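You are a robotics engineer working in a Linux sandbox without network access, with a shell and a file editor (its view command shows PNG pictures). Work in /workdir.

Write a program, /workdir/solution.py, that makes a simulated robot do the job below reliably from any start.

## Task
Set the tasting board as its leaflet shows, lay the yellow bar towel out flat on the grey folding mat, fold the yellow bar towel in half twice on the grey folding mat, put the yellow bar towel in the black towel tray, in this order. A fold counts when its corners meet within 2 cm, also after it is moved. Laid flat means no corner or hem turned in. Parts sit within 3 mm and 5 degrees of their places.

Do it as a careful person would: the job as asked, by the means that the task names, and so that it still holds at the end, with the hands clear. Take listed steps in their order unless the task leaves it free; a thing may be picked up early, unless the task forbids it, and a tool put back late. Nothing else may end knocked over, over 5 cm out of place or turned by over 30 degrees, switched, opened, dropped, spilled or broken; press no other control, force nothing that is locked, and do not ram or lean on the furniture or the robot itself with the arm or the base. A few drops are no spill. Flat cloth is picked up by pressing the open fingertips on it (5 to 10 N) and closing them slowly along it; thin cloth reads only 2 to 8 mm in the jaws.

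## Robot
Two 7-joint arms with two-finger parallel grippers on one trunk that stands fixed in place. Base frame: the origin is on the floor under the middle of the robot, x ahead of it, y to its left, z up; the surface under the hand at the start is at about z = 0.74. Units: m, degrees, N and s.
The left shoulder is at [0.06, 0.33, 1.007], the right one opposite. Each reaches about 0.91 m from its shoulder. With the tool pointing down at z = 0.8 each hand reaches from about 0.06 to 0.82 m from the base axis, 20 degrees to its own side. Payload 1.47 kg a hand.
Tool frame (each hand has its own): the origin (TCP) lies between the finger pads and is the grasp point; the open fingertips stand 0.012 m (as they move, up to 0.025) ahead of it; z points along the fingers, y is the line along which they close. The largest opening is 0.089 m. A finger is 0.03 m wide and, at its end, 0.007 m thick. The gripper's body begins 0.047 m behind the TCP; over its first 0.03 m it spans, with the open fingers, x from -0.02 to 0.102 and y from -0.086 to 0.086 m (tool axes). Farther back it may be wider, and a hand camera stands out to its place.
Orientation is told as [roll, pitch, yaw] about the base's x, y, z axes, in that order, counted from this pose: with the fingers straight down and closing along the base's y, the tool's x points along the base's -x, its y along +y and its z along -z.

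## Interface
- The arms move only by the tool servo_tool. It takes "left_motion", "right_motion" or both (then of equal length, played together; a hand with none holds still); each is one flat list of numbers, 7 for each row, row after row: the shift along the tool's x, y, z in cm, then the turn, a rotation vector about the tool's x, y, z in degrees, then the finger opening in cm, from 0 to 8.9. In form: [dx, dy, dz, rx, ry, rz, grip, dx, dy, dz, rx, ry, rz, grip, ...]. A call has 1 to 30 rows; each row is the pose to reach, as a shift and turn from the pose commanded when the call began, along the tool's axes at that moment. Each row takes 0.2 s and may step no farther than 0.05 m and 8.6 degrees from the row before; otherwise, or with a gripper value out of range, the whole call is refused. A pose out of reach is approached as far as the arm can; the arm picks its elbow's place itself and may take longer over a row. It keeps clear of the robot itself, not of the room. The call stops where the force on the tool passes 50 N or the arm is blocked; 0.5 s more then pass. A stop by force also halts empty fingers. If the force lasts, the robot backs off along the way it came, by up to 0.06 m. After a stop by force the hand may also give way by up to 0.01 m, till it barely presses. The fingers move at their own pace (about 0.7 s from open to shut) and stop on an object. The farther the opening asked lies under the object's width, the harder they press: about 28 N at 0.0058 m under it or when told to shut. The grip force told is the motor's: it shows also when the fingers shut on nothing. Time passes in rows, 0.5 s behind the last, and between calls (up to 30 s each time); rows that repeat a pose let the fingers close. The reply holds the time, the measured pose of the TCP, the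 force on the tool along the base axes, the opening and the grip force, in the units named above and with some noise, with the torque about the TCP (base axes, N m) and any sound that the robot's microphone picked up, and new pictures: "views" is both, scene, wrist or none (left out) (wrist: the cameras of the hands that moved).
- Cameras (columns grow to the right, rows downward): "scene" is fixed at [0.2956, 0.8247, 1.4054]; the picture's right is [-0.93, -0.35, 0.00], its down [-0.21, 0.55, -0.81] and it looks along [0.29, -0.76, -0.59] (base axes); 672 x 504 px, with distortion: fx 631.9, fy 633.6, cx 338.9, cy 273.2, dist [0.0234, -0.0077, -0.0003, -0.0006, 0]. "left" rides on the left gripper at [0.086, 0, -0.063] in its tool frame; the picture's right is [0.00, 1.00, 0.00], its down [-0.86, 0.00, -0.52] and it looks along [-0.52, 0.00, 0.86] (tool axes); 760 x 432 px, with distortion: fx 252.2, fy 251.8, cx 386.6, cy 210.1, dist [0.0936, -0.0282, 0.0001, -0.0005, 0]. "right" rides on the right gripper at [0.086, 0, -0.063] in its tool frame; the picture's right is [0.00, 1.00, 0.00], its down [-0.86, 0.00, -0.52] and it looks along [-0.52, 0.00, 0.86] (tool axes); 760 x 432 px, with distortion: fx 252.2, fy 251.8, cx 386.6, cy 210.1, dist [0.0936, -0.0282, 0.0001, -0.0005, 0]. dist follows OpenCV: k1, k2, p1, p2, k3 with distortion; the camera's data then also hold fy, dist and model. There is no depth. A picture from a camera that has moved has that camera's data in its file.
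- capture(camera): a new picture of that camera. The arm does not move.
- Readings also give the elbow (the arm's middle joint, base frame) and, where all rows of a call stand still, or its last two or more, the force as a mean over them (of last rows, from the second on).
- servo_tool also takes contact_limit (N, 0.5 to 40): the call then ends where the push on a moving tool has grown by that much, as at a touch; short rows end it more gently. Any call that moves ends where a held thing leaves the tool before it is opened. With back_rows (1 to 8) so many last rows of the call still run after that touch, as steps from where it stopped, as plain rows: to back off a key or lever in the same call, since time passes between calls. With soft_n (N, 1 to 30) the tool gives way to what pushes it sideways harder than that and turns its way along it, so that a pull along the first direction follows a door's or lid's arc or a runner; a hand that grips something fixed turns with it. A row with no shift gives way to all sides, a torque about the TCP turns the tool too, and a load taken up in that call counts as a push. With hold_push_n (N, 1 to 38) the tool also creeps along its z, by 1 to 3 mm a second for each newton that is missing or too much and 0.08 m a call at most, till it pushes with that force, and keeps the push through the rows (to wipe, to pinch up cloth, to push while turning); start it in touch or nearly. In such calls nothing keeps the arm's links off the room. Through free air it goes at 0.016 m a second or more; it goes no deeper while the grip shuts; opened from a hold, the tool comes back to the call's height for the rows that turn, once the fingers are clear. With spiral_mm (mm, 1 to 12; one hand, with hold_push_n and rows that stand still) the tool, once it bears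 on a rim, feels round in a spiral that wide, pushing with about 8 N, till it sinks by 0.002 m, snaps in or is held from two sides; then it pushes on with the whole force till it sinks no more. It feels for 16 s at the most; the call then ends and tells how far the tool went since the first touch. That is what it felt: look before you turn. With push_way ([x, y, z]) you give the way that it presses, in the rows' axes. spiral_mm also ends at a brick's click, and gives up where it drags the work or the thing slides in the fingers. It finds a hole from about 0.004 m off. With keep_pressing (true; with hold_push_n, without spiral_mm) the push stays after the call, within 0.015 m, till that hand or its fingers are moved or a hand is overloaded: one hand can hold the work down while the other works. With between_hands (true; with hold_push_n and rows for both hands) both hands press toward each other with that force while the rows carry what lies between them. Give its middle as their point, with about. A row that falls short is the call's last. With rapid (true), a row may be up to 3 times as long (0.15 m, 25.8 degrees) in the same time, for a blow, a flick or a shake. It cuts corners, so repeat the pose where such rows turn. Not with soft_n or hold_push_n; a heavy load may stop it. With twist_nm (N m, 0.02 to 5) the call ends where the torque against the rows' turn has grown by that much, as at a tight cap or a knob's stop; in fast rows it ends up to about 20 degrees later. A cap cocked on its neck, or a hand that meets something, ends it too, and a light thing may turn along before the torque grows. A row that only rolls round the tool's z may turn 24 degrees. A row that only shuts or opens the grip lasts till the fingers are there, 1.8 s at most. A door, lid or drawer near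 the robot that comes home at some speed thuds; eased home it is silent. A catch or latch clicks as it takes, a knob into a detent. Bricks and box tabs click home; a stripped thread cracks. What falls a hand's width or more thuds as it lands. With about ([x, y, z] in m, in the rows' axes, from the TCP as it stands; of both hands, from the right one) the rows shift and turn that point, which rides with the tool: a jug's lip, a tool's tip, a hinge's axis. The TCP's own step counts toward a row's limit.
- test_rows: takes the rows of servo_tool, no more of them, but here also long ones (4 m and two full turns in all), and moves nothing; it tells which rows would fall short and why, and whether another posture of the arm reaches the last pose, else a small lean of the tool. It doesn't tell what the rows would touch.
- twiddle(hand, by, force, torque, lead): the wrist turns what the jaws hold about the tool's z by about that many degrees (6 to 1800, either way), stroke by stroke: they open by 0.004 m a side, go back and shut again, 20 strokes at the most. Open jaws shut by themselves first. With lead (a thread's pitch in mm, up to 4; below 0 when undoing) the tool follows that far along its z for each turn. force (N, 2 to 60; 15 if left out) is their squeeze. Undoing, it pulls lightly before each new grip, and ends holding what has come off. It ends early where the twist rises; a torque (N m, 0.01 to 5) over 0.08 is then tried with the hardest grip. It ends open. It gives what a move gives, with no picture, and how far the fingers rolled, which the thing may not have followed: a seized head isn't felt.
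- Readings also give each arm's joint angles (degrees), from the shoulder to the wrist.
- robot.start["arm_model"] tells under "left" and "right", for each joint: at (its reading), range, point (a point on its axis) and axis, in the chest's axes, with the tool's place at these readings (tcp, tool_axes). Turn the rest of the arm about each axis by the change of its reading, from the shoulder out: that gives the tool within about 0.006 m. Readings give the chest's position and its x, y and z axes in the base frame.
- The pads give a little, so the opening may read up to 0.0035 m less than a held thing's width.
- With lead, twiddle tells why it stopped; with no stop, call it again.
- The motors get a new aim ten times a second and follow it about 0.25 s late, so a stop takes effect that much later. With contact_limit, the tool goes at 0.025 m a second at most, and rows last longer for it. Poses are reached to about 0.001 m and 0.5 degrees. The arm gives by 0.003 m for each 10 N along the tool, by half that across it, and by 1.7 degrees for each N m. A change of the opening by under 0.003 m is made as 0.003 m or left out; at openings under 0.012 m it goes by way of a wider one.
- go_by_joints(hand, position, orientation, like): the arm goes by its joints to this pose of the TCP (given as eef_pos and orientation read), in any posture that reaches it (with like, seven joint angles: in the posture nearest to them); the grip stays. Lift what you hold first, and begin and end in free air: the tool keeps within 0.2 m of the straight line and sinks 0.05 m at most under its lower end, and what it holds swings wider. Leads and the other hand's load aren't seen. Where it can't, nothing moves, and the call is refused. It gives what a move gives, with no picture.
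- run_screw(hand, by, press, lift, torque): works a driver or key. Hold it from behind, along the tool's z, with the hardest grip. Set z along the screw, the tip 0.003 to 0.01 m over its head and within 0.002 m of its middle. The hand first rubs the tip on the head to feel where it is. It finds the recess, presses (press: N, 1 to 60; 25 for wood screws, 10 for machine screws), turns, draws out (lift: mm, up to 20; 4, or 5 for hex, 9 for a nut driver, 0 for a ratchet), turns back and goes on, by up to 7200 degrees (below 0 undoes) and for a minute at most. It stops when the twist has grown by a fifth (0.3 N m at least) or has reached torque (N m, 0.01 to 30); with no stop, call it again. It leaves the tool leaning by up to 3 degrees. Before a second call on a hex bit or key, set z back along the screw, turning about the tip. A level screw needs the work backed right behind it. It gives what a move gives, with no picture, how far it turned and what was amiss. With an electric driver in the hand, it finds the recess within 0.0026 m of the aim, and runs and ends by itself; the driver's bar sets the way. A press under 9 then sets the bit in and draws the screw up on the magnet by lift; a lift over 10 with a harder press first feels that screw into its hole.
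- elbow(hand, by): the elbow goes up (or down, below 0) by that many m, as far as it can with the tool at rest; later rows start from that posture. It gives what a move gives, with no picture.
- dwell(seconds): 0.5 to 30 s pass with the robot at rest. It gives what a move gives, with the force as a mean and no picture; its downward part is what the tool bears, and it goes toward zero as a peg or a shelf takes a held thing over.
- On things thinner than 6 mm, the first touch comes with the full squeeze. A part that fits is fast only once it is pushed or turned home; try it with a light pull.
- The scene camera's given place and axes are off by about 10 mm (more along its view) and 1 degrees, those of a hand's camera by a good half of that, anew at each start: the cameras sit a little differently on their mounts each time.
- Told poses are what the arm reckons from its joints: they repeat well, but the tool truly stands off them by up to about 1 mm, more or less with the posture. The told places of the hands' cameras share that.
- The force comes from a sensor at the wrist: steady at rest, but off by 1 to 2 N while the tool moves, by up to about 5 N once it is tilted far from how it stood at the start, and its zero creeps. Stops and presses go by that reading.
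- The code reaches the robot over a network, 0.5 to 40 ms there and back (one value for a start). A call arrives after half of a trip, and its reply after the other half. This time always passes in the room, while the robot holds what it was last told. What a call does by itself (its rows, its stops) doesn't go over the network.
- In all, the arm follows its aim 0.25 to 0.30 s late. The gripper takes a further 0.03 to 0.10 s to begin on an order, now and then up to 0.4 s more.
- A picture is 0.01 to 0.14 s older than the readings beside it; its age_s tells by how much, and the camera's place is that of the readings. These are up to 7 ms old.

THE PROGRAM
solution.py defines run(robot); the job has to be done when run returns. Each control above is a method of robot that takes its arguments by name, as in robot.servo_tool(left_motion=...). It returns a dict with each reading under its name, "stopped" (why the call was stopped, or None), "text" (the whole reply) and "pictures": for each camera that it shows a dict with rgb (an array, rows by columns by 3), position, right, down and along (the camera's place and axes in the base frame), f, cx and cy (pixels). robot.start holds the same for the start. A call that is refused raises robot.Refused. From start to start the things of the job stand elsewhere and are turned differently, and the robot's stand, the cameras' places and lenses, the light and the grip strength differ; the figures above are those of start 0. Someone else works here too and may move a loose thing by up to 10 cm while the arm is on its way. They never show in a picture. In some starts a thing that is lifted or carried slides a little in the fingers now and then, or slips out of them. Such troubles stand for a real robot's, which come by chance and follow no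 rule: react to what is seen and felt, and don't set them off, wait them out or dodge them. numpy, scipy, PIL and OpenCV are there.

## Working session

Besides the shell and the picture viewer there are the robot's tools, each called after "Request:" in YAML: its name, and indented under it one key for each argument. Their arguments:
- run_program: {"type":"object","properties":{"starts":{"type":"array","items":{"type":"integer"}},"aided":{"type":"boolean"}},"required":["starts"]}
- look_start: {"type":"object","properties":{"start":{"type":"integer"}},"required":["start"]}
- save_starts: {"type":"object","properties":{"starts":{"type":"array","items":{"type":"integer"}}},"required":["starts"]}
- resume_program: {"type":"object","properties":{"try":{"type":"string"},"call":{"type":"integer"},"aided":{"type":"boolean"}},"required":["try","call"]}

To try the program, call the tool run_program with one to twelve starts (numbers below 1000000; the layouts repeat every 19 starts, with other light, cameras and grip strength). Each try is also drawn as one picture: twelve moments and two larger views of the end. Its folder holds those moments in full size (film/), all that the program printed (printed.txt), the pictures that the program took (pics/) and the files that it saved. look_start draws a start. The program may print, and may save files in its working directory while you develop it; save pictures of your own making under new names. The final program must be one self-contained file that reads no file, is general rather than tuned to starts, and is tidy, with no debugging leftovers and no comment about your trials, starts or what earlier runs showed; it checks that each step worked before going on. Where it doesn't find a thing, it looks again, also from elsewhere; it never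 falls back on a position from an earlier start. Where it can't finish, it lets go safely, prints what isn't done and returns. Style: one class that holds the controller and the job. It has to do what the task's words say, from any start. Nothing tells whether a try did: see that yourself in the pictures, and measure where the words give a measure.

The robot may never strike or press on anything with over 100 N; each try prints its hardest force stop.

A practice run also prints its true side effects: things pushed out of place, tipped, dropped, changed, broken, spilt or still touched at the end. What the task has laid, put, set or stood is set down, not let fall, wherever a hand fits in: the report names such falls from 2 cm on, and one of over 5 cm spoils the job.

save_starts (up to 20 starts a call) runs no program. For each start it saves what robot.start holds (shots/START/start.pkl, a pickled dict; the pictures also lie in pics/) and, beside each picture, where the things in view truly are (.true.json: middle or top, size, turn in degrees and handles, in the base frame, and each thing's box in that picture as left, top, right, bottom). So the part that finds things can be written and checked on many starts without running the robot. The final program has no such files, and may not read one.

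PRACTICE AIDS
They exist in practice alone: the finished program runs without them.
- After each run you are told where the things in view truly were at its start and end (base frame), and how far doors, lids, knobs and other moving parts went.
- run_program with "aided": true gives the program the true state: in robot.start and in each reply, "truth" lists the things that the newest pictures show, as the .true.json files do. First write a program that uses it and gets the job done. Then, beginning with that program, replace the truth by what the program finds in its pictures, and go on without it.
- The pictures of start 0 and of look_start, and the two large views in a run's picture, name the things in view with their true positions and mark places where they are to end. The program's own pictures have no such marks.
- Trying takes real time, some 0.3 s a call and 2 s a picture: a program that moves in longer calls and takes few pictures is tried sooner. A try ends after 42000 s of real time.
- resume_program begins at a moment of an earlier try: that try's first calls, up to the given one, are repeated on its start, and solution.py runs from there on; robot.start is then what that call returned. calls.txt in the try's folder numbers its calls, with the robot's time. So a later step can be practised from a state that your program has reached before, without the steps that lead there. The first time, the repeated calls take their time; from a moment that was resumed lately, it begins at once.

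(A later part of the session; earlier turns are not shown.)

```bash
cd /workdir && cat src/50_cloth.py src/60_towel.py
```

```text
    # ------------------------------------------------------------------ seeing the towel

    def chart(self, view, height=0.003):
        """The towel as a view shows it, seen from above: maps of cloth, stripe and what is shown, and its outline."""
        def blur(image, size):
            return cv2.GaussianBlur(image.astype(np.float32), (0, 0), size / CELL)

        things = self.others() + [({'solids': [block(0.13, 0.055, 0, 0.024)]}, self.board)]
        shown = self.level(view, view['free'] & ~self.shadow(view, things, 0), TOWEL_AREA, height, CELL) > 0.99
        red, green, blue = cv2.split(self.level(view, view['image'], TOWEL_AREA, height, CELL))
        tint = blur((1.8 * green - 0.8 * red - blue) / (red + green + 20), 0.001) * (red > 0.9 * green) * shown
        yellow = ramp(tint / np.maximum(ndimage.maximum_filter(blur(tint, 0.003), 21), 0.11), 0.25, 0.75)
        glare = (np.minimum(red, green) > 250) & (yellow > 0.3)
        core = ndimage.binary_opening((yellow > 0.9) | glare, iterations=2)
        near = blur(core, 0.008)
        light = np.minimum(*(colour * near / (blur(colour * core, 0.008) + 1e-3) for colour in (red, green)))
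        stripe = ramp(light, 0.8, 0.96) * (1 - yellow) * (near > 0.03) * shown
        labels, count = ndimage.label(ndimage.binary_closing(yellow + stripe > 0.5, iterations=2))
        inside = ndimage.binary_erosion(labels, iterations=3) & (stripe > 0.8)
        sizes = np.minimum(*(ndimage.sum(part, labels, range(1, count + 1)) * CELL ** 2 for part in (core, 6 * inside)))
        if not count or sizes.max() < 0.002:
            return None
        cloth = ndimage.binary_fill_holes(labels == sizes.argmax() + 1)
        rim, clear = cloth & ~ndimage.binary_erosion(cloth), ndimage.binary_erosion(shown, iterations=2)
        return {'cloth': cloth, 'stripe': np.float32(stripe * cloth), 'area': cloth.sum() * CELL ** 2,
                'rim': self.places(rim), 'free rim': self.places(rim & clear), 'middle': self.places(cloth).mean(0),
                'whole': clear[rim].mean() > 0.97}

    @staticmethod
    def places(mask):
        return np.argwhere(mask) * CELL + np.array(TOWEL_AREA)[:, 0]

    def read(self, chart, layer, points):
        return self.sample(chart[layer], ((points - np.array(TOWEL_AREA)[:, 0]) / CELL)[..., ::-1])

    def corners(self, chart):
        """The towel's own corners that lie open, told from folds by how the stripes end; the surest first.

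        Each has its tip, the headings of its long and short hem, and a score.
        """
        def mean(layer, start, end, offsets):
            return np.max([self.read(chart, layer, ends[:, None] + np.linspace((start, v), (end, v), 7) @ axes).mean(1)
                           for v in offsets], 0)

        stripe = cv2.GaussianBlur(chart['stripe'], (0, 0), 1.5)
        slope = (cv2.Sobel(stripe, -1, 0, 1) + 1j * cv2.Sobel(stripe, -1, 1, 0)) ** 2
        grain = np.degrees(np.angle(-ndimage.gaussian_filter(slope, 4)))[stripe > 0.7] / 2
        longs = np.tile(np.r_[grain, grain + 180], 2)
        shorts = longs + np.repeat((90, -90), len(longs) // 2)
        axes = np.stack([unit(longs).T, unit(shorts).T], 1)
        ends = np.tile(self.places(stripe > 0.7), (4, 1)) - 0.022 * axes[:, 0]
        if not len(ends):
            return []
        scores = np.prod([ramp(mean(layer, *lines), wrong, right) for layer, wrong, right, *lines in CORNER], 0)
        beyond = mean('cloth', -0.016, -0.008, [0, 0.02]), mean('cloth', 0.005, 0.05, [-0.032])
        scores *= 1 - 0.7 * abs(beyond[0] - beyond[1])
        corners = []
        while scores.max() > 0.2:
            i = scores.argmax()
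            near = norm(ends - ends[i], axis=1) < 0.03
            tip = ends[near & (scores > 0.8 * scores[i]) & ((axes * axes[i]).sum((1, 2)) > 1.8)].mean(0) - 0.0145 * axes[i, 1]
            on_top = min(beyond[0][i], beyond[1][i]) > 0.5
            corners.append({'tip': tip if on_top else self.tip(chart, tip, (longs[i] + shorts[i]) / 2, 0.025),
                            'long': longs[i], 'short': shorts[i], 'score': scores[i], 'on top': on_top})
            scores[near] = 0
        return corners

    @staticmethod
    def tip(chart, near, inward, radius):
        """The point of the outline near a place that stands out farthest against a heading."""
        rim = chart['rim'][norm(chart['rim'] - near, axis=1) < radius]
        if not len(rim):
            return near
        depth = rim @ unit(inward)
        return rim[depth < depth.min() + 0.002].mean(0) - 0.002 * unit(inward)

    @staticmethod
    def edge(chart, near, inward, rim='free rim'):
        """Where the outline crosses a heading within 3 cm of a place."""
        depth, aside = ((chart[rim] - near) @ unit(way) for way in (inward, inward + 90))
        depth = depth[(abs(depth) < 0.03) & (abs(aside) < 0.015)]
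        if len(depth) < 4:
            raise Mishap('the towel is not where it was')
        return near + (np.median(depth) - CELL / 2) * unit(inward)

    def end(self, chart, corner, inset):
        """The point of the short edge at a corner that lies that far from the long hem."""
        along = 0.03 * unit(corner['long'])
        hem = self.edge(chart, corner['tip'] + along, corner['short'])
        return self.edge(chart, hem - along + inset * unit(corner['short']), corner['long'], 'rim')

    def peak(self, chart, inward):
        """The outline's foremost point against a heading, as a corner, with how much blunter than square it is."""
        tip = self.tip(chart, chart['middle'], inward, 1)
        blunt = np.ptp(chart['rim'][(chart['rim'] - tip) @ unit(inward) < 0.01] @ unit(inward + 90)) / 2 - 0.01
        return {'tip': tip, 'long': inward + 45, 'short': inward - 45, 'blunt': blunt,
                'score': ramp(blunt, 0.06, 0), 'on top': False}

    def quad(self, chart):
        """The four corners of the outline: near left, far left, far right, near right."""
        turn = wrap(cv2.minAreaRect(chart['rim'].astype(np.float32))[2], 90)
        corners = [self.peak(chart, turn + inward) for inward in (-45, -135, 135, 45)]
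        for i, corner in enumerate(corners):
            sides = sorted((corners[k]['tip'] - corner['tip'] for k in (i - 1, i - 3)), key=norm)
            corner.update(short=heading(sides[0]), long=heading(sides[1]), score=max(corner['score'], 0.6))
        return corners

    def likely_corners(self, chart):
        """The corners that show as such, and the points of the outline, which may be corners that are rolled up."""
        if min(abs(self.misfit(chart, *sides)).max() for sides in ((BREADTH, LENGTH), (LENGTH, BREADTH))) < 0.05:
            return self.quad(chart)
        corners = [{**corner, 'score': corner['score'] ** (4 if corner['on top'] else 0.6)} for corner in self.corners(chart)]
        corners = [corner for corner in corners if corner['score'] > 0.66]
        for peak in sorted((self.peak(chart, inward) for inward in range(0, 360, 10)), key=lambda peak: peak['blunt']):
            if all(norm(peak['tip'] - corner['tip']) > 0.05 for corner in corners):
                known = any(norm(peak['tip'] - tip) < 0.045 for tip in self.laid_corners)
                peak['score'] *= 0.9 if known else 0.4
                corners += [peak, {**peak, 'long': peak['short'], 'short': peak['long']}]
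        return corners

    def misfit(self, chart, breadth, length):
        """How far the outline's sides and area are from those of a rectangle that lies across the robot's front."""
        tips = np.array([corner['tip'] for corner in self.quad(chart)])
        sides = norm(tips - np.roll(tips, -1, 0), axis=1)
        bulge = (chart['area'] - cv2.contourArea(tips.astype(np.float32))) / length
        return np.r_[sides - (breadth, length, breadth, length), bulge]

    def see_close(self, hand, height=0.003):
        """Chart what the hand's camera shows of the towel."""
        chart = self.chart(self.look(hand), height)
        if chart is None:
            raise Mishap('the towel is not where it was')
        return chart

    def look_down(self, hand, xy, height=1.1):
        """A view from above of a place, with the other hand out of the way."""
        offset = xy - (0.1, 0) - SHOULDER[hand]
        over = aim(SHOULDER[hand] + offset * min(1, 0.68 / norm(offset)), height, 180 * SIDE[hand], (25, 0))
        self.travel({**REST, hand: over}, grip=OPEN)
        return self.look(hand)

    def see_towel(self, near, height=0.003):
        """Chart the whole towel. It is looked for near a place first, then all over the table."""
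        for place in (near, *(self.mat[:2, 3] + shift for shift in ((0.2, 0), (0, 0), (0.15, -0.25), (0.15, 0.3)))):
            for _ in range(3):
                chart = self.chart(self.look_down(RIGHT if place[1] < 0.1 else LEFT, place), height)
                if chart is None:
                    break
                if chart['whole'] or norm(chart['middle'] - place) < 0.03:
                    return chart
                place = chart['middle']
        raise RuntimeError('cannot find the towel')

    def see_tray(self, views):
        pose = self.find_flat(views, TRAY, 0.3)
        self.tray = self.tray if pose is None else pose
        return pose is not None

    def calibrate_right(self):
        """Fit the right hand's camera to the board and the mat, as the left one has found them."""
        views = []
        for *shift, yaw, lean in ((0.1, 0.06, -90, 0), (0.08, -0.05, -180, 20), (0.12, 0.14, -180, 25), (0.1, -0.08, -270, 0)):
            self.travel({**REST, RIGHT: aim(self.mat[:2, 3] + shift, 1.07, yaw, (lean, 0))}, grip=OPEN)
            views.append(self.look(RIGHT))
        lines = [carry(pose, line) for shape, pose in ((BOARD, self.board), (MAT, self.mat)) for line in shape['lines']]
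        self.calibrate(views, {'solids': [], 'step': 0.006, 'lines': lines}, np.eye(4), np.zeros(6))

    # ------------------------------------------------------------------ handling cloth

    def holds(self, hand):
        return self.grip[hand] == 0 and self.width(hand) > 0.0008

    def clear_way(self, hand):
        self.travel({other: REST[other] for other in HANDS if other != hand})

    def hover(self, spots, width, clear=0.93):
        """Bring hands over their (place, yaw), at a height for a close look."""
        if not self.travel({hand: aim(xy, 0.86, yaw) for hand, (xy, yaw) in spots.items()}, clear, width):
            raise Mishap('a hand does not reach the towel')

    def touch_down(self, spots, width):
        """Set the fingertips of each hand on the cloth at its (place, yaw)."""
        def fingers(hand, up):
            return aim(spots[hand][0], TABLE + tip_length(width) + up, spots[hand][1])

        self.move({hand: [fingers(hand, 0.06), fingers(hand, 0.025)] for hand in spots}, grip=width)
        for hand in spots:
            if norm(self.pose(hand)[:2] - spots[hand][0]) > 0.005 or not self.feel(hand, fingers(hand, -0.01), 2):
                raise Mishap('a hand does not reach the towel')

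    def work_fingers(self, outward, widths, **options):
        """Take the fingers through some openings. Toward a hand's heading, only the finger on that side moves."""
        self.play({hand: [(self.shifted(hand, (0, 0) if way is None else (width - widths[0]) / 2 * unit(way)), width)
                          for width in widths] for hand, way in outward.items()}, **options)

    def gather(self, spots, span, force, outward=None):
        """Press the open fingertips on the cloth and close them slowly along it."""
        self.touch_down(spots, span)
        self.work_fingers(dict.fromkeys(spots, outward), (span, *np.linspace(span, 0.013, int(span / 0.007)), 0, 0, 0),
                          hold_push_n=force)
        self.move({hand: [self.shifted(hand, up=0.008)] for hand in spots}, rest=1)
        self.note('gather', [round(self.width(hand) * 1000, 1) for hand in spots])
        return min(map(self.width, spots))

    def pinch(self, hand, edge, inward, yaw, depth, force):
        """Pin the cloth with one fingertip, that deep inside an edge, and sweep the edge up to it with the other."""
        span = depth + 0.01
        return self.gather({hand: (edge + (depth - span / 2) * unit(inward), yaw)}, span, force, inward + 180)

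    def release(self, outward, span=0.05):
        """Open toward each hand's heading, so that the pinched cloth springs flat, and rise."""
        self.work_fingers(outward, (0, *np.linspace(0.013, span, 4), span, span))
        self.move({hand: [self.shifted(hand, up=0.08)] for hand in outward}, pace=0.02)

    def sweep(self, ways, **options):
        """Move hands that hold the towel. If one loses it they go on; False once neither has it."""
        for _ in range(3):
            if self.move(ways, **options) or not any(map(self.holds, ways)):
                break
            lead = next(iter(ways))
            last = np.argmin([norm(pose[:3] - self.told[lead][:3]) for pose in ways[lead]])
            ways = {hand: way[min(last + 1, len(way) - 1):] for hand, way in ways.items()}
        return any(map(self.holds, ways))

    def let_go(self):
        """Set down whatever the hands hold, and draw them back."""
        for hand in HANDS:
            if self.holds(hand) or (self.held and hand == LEFT):
                self.go(hand, aim(self.told[hand], max(min(self.told[hand][2], 0.87), 0.78), self.told[hand][3]), pace=0.02)
                self.feel(hand, aim(self.told[hand], 0.76, self.told[hand][3]), 2)
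                self.go(hand, grip=0.06, rest=4)
        self.held = None
        self.travel(REST)

    # ------------------------------------------------------------------ laying the towel out

    def board_end(self):
        """How far to the right the board reaches."""
        return carry(self.board, rectangle(0.1275, 0.0525, 0))[:, 1].min()

    def towel_place(self):
        """The middle of the open towel's place on the mat, clear of the board."""
        x, y = self.mat[:2, 3]
        return vec(x, np.clip(self.board_end() - 0.235, y - 0.038, y))

    def make_room(self):
        """Nudge the board to the left, by less than 5 cm, if it covers the towel's place on the mat."""
        shift = min(self.mat[1, 3] + 0.225 - self.board_end(), 0.044)
        if shift < 0.03:
            return
        way = 90 + wrap(heading(self.board[:2, 0]) - 90, 180)
        end = self.board[:2, 3] - 0.1275 * unit(way)

        def fingers(past, z):
            return aim(end + (past - 0.02) * unit(way), z, way, 20 * unit(way))

        self.travel({**REST, LEFT: fingers(-0.03, 0.88)}, grip=0.06)
        if self.fit_board([self.look(LEFT)], slide=4):
            end = self.board[:2, 3] - 0.1275 * unit(way)
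            self.go(LEFT, fingers(-0.015, TABLE + 0.0285), pace=0.02)
            self.feel(LEFT, fingers(shift, TABLE + 0.0285), 15)
            self.go(LEFT, fingers(-0.015, 0.79), fingers(-0.015, 0.9))
        self.set_board()

    def has_room(self, hand, xy, spare=0.0):
        """Whether the hand can pinch at this place, clear of the tray and the board."""
        gaps = [(abs(carry(np.linalg.inv(pose), (*xy, TABLE))[:2]) - half).max()
                for pose, half in ((self.tray, (0.12, 0.155)), (self.board, (0.14, 0.08)))]
        return min(gaps) > 0 and 0.17 < norm(xy - SHOULDER[hand]) < REACH + spare and xy[0] > self.mat[0, 3] - 0.19

    def pair_plan(self, pair):
        """How to lift the towel by two corners, and what that is worth.

        The plan names the hem between them, the hand that goes first, how far it draws the other corner
        into reach, the hand that still falls short if any, and each hand's first and last yaw.
        """
        line = pair[LEFT]['tip'] - pair[RIGHT]['tip']
        swing = wrap(90 - heading(line))
        arms = [np.linspace(SHOULDER[hand], pair[hand]['tip'], 20) for hand in HANDS]
        worth = pair[LEFT]['score'] * pair[RIGHT]['score'] * (1 - abs(swing) / 900) * (abs(swing) < 125)
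        worth *= ramp(norm(arms[0][:, None] - arms[1], axis=2).min(), 0.08, 0.14)
        for hem, length, gain in (('long', LENGTH, 3), ('short', BREADTH, 1.2)):
            if all(corner['score'] > 0.4 and abs(wrap(corner[hem] - heading(-SIDE[hand] * line))) < 20
                   for hand, corner in pair.items()):
                worth *= gain if abs(norm(line) - length) < 0.06 else 0.5
        worth *= 0.5 if norm(line) > LENGTH + 0.03 else 1
        hem = 'long' if norm(line) > 0.3 else 'short'
        first, second = sorted(HANDS, key=lambda hand: pair[hand]['tip'][0])
        draws = np.outer(np.arange(0, 0.09 if norm(line) > 0.25 else 0.01, 0.01), SIDE[first] * unit(heading(line)))
        far = norm(pair[second]['tip'] + draws - SHOULDER[second], axis=1)
        draw = draws[np.maximum(far, REACH - 0.004).argmin()]
        short = first if norm(pair[first]['tip'] - SHOULDER[first]) > REACH else second if far.min() > REACH else None
        yaws = {}
        for hand, corner in pair.items():
            easy = easy_yaw(hand, corner['tip'])
            bend = 90 * np.sign(wrap(corner[hem] - diagonal(corner)))
            turn = swing + wrap(-135 * SIDE[hand] - diagonal(corner) - bend - swing)
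            last = min(vec(225, 45)[:1 + (hem == 'long')] * SIDE[hand], key=lambda last: abs(last - turn - easy))
            yaws[hand] = last - turn, last
            worth *= (abs(last - turn - easy) < 160) * (0.93 if bend * SIDE[hand] > 0 else 1)
        return {'worth': worth * (0.8 if short else 1), 'pair': pair, 'hem': hem, 'order': (first, second),
                'draw': draw, 'short': short, 'yaws': yaws}

    def take_corner(self, hand, corner, yaw, slack=0.03):
        """Pinch a corner, after a close look that finds it within some slack of its place."""
        inward = diagonal(corner)
        for depth in (0.036, 0.042):
            self.hover({hand: (corner['tip'] + 0.012 * unit(inward), yaw)}, depth + 0.01, clear=0.93 * (depth < 0.04))
            chart = self.see_close(hand)
            tips = [self.tip(chart, corner['tip'], inward, slack + 0.02)]
            if corner['on top']:
                tips = [seen['tip'] for seen in self.corners(chart) if abs(wrap(seen['long'] - corner['long'])) < 30]
            tips = [tip for tip in tips if norm(tip - corner['tip']) < slack]
            self.note('corner', hand, corner['tip'], tips)
            if not tips:
                break
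            if self.pinch(hand, tips[0], inward, yaw, depth, 5) > 0.0016:
                return
            self.release({hand: inward + 180})
        raise Mishap('a corner of the towel is missed')

    def take_pair(self, plan):
        """Pinch a corner with each hand. The first one makes way for the second, or draws it into reach."""
        pair, (first, second) = plan['pair'], plan['order']
        line = pair[first]['tip'] - pair[second]['tip']
        away = unit(heading(line))
        self.clear_way(first)
        self.take_corner(first, pair[first], plan['yaws'][first][0])
        taken = self.shifted(first)
        if norm(line) < 0.25:
            self.go(first, aim(taken[:2] + 0.02 * away, 0.78, taken[3], -30 * away))
        else:
            self.go(first, self.shifted(first, plan['draw'], 0.015), pace=0.015)
        try:
            self.take_corner(second, {**pair[second], 'tip': pair[second]['tip'] + plan['draw']},
                             plan['yaws'][second][0], 0.03 + 0.7 * norm(plan['draw']))
        except Mishap:
            self.travel({second: REST[second]})
            self.go(first, taken, pace=0.015)
            self.release({first: diagonal(pair[first]) + 180})
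            raise

    def tauten(self, hang, gap):
        """Draw the hands apart till the hem between them pulls. Returns the gap at which it is just slack."""
        def pull():
            return (self.reading['right_force'][1] - self.reading['left_force'][1]) / 2

        slack = pull()
        while gap < LENGTH + 0.03 and all(map(self.holds, HANDS)) and pull() - slack < 0.7:
            gap += 0.006
            self.move({hand: [hang(hand, gap)] for hand in HANDS}, rest=2)
        self.note('taut', gap, pull() - slack)
        return gap - 0.002 - 0.002 * np.clip(pull() - slack, 0, 4)

    def spread(self, yaws, hem):
        """Lift the towel by what the hands hold till it hangs free, and draw it down flat toward the robot."""
        def station(hand, gap, share):
            """A hand's pose on the slope, from 1 at its top to 0 at its end."""
            x, y = self.towel_place()
            if hem == 'long':
                drop, lean, end = 0.255, 28, (x - 0.11, y)
            else:
                drop, lean, end = 0.38, 60, (max(0.28, x - 0.15), min(y + 0.05, -0.13))
            back, up, lean = (np.interp(share, (0, 0.1, 0.8, 0.95, 1), values) for values in (
                (0, 0.03, drop - 0.025, drop + 0.06, drop + 0.06), (0.008, 0.025, drop - 0.035, drop + 0.01, drop + 0.03),
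                (0, 0, 0.9 * lean, lean, lean)))
            inward = 12 * (hem == 'short') * min(1, 5 * up)
            return aim(vec(*end) + (back, SIDE[hand] * gap / 2), 0.766 + up, yaws[hand], (lean, -SIDE[hand] * inward))

        def lift(hand, share, rise):
            start, end = self.told[hand], station(hand, gap, 1)
            pose = start + (end - start) * (share, share, rise, share, rise, share)
            if len(yaws) == 2:
                line = self.told[LEFT][:2] - self.told[RIGHT][:2]
                turned = unit(heading(line) + share * wrap(90 - heading(line))) * (norm(line) + share * (gap - norm(line)))
                pose[:2] += SIDE[hand] / 2 * (turned - (1 - share) * line - share * vec(0, gap))
            return pose

        gap = 0.2 if hem == 'short' else min(norm(self.told[LEFT][:2] - self.told[RIGHT][:2]), 0.35)
        course = (0, 0.2), (0.15, 0.65), (0.4, 0.85), (0.7, 0.95), (1, 1)
        if not self.sweep({hand: [lift(hand, *knot) for knot in course] for hand in yaws}, pace=0.03, rest=4):
            return
        if all(map(self.holds, HANDS)):
            gap = self.tauten(lambda hand, gap: station(hand, gap, 1), gap)
            hem = 'long' if gap > 0.32 else 'short'
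        if self.sweep({hand: [station(hand, gap, share) for share in (1, 0.95, 0.8, 0.1, 0)] for hand in yaws}, pace=0.03):
            self.release({hand: 135 * SIDE[hand] for hand in yaws if self.holds(hand)})

    def inside(self, chart, hand):
        """The places well inside the outline that a hand can work at; any in its reach if none is clear of things."""
        depth = ndimage.distance_transform_edt(chart['cloth']) * CELL
        places = self.places(depth > min(0.035, 0.7 * depth.max()))[::10]
        places = places[norm(places - SHOULDER[hand], axis=1) < REACH]
        roomy = [self.has_room(hand, place) for place in places]
        return places[roomy] if any(roomy) else places

    def shove(self, chart, hand, tip):
        """Press the open fingertips on the towel, and slide it as it lies till a corner is in the hand's reach."""
        way = heading(SHOULDER[hand] - tip)
        shift = (norm(SHOULDER[hand] - tip) - REACH + 0.015) * unit(way)
        xy = min(self.inside(chart, hand), key=lambda place: norm(place - tip - 0.06 * unit(way)), default=None)
        if xy is None:
            return self.fetch(chart)
        spot = {hand: (xy, easy_yaw(hand, xy) + wrap(way - easy_yaw(hand, xy), 180))}
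        self.clear_way(hand)
        self.hover(spot, 0.06)
        self.touch_down(spot, 0.06)
        self.play(self.steps({hand: [self.told[hand], self.shifted(hand, shift)]}, pace=0.008), hold_push_n=6)
        self.go(hand, self.shifted(hand, up=0.08), pace=0.02)
        self.laid_corners = [corner + shift for corner in self.laid_corners]

    def fetch(self, chart):
        """Pick the towel up anywhere with one hand, and draw it out on the mat."""
        hand = LEFT if chart['middle'][1] > 0 else RIGHT
        places = self.inside(chart, hand)
        if not len(places):
            raise RuntimeError('the towel is out of reach')
        spot = {hand: (places[self.dice.integers(len(places))], 225 * SIDE[hand])}
        self.clear_way(hand)
        self.hover(spot, 0.05)
        self.gather(spot, 0.05, 6)
        self.spread({hand: 225 * SIDE[hand]}, 'short')

    def stroke(self, corner, under):
        """Smooth a curled corner outward with shut fingers. One that curls under is first rolled inward."""
        def fingers(depth, up):
            return aim(corner['tip'] + depth * unit(inward), TABLE + tip_length(0) + up, yaw)

        inward = diagonal(corner)
        hand = LEFT if corner['tip'][1] > self.mat[1, 3] else RIGHT
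        yaw = easy_yaw(hand, corner['tip']) + wrap(inward + 90 - easy_yaw(hand, corner['tip']), 180)
        self.travel({**REST, hand: fingers(0.004 if under else 0.045, 0.06)}, grip=0)
        if under:
            self.go(hand, fingers(0.004, 0.02), pace=0.02)
            self.feel(hand, fingers(0.025, -0.008), 2)
            up = self.told[hand][2] - fingers(0, 0)[2]
            self.play(self.steps({hand: [fingers(0.035, up), fingers(0.012 - corner['blunt'], up)]}, pace=0.005), hold_push_n=3)
        else:
            self.go(hand, fingers(0.045, 0.006), pace=0.02)
            self.go(hand, fingers(0.002, 0.006), pace=0.006)
            self.feel(hand, fingers(0.002, -0.01), 5)
        self.go(hand, self.shifted(hand, up=0.06), pace=0.02)

    def lies_open(self, chart, slack):
        """Whether the whole towel lies along the mat and on it."""
        tips = np.array([(*corner['tip'], TABLE) for corner in self.quad(chart)])
        beyond = abs(carry(np.linalg.inv(self.mat), tips)[:, :2]) - (0.17, 0.245)
        return abs(self.misfit(chart, BREADTH, LENGTH)).max() < slack and beyond.max() < 0.012

    def open_further(self, chart, chance):
        """Take one step toward the open towel; chance is how much the choice of corners is left to the dice."""
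        corners = self.likely_corners(chart)
        self.note('corners', [(c['tip'], round(float(c['score']), 2)) for c in corners[:6]])
        pairs = [dict(zip(HANDS, two)) for two in itertools.permutations(corners, 2)]
        plans = [self.pair_plan(pair) for pair in pairs
                 if all(self.has_room(hand, corner['tip'], 0.07) for hand, corner in pair.items())]
        plan = max(plans, key=lambda plan: plan['worth'] * (1 - chance * self.dice.random()), default={'worth': 0})
        if plan['worth'] < 0.05:
            self.note('fetch')
            return self.fetch(chart)
        self.note('pair', {k: v for k, v in plan.items() if k != 'pair'}, [c['tip'] for c in plan['pair'].values()])
        if plan['short']:
            return self.shove(chart, plan['short'], plan['pair'][plan['short']]['tip'])
        self.take_pair(plan)
        self.spread({hand: plan['yaws'][hand][1] for hand in HANDS}, plan['hem'])
        self.laid_corners = [self.told[hand][:2] for hand in HANDS if plan['pair'][hand]['score'] > 0.6]

    def lay_out(self):
        """Lay the towel out flat on the mat and return its chart."""
        strokes = 0
        for turn in itertools.count():
            chart = self.see_towel(self.towel_place() + (0.12, 0.03))
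            curled = {i: corner for i, corner in enumerate(self.quad(chart)) if corner['blunt'] > (0.006 if strokes else 0.0035)}
            self.note('flat?', 'blunt', vec(*[c['blunt'] for c in self.quad(chart)]) * 1000, 'misfit', self.misfit(chart, BREADTH, LENGTH) * 1000)
            if self.lies_open(chart, 0.018) and not curled:
                return chart
            if turn == 8:
                raise RuntimeError('the towel does not lie flat')
            try:
                if self.lies_open(chart, 0.035) and curled and strokes < 2:
                    strokes += 1
                    for i, corner in curled.items():
                        self.stroke(corner, (i == 0) == (strokes == 1))
                else:
                    strokes = 0
                    self.open_further(chart, 0.8 * ramp(turn, 3, 8))
            except Mishap as error:
                self.note('mishap', error)
                self.let_go()
```

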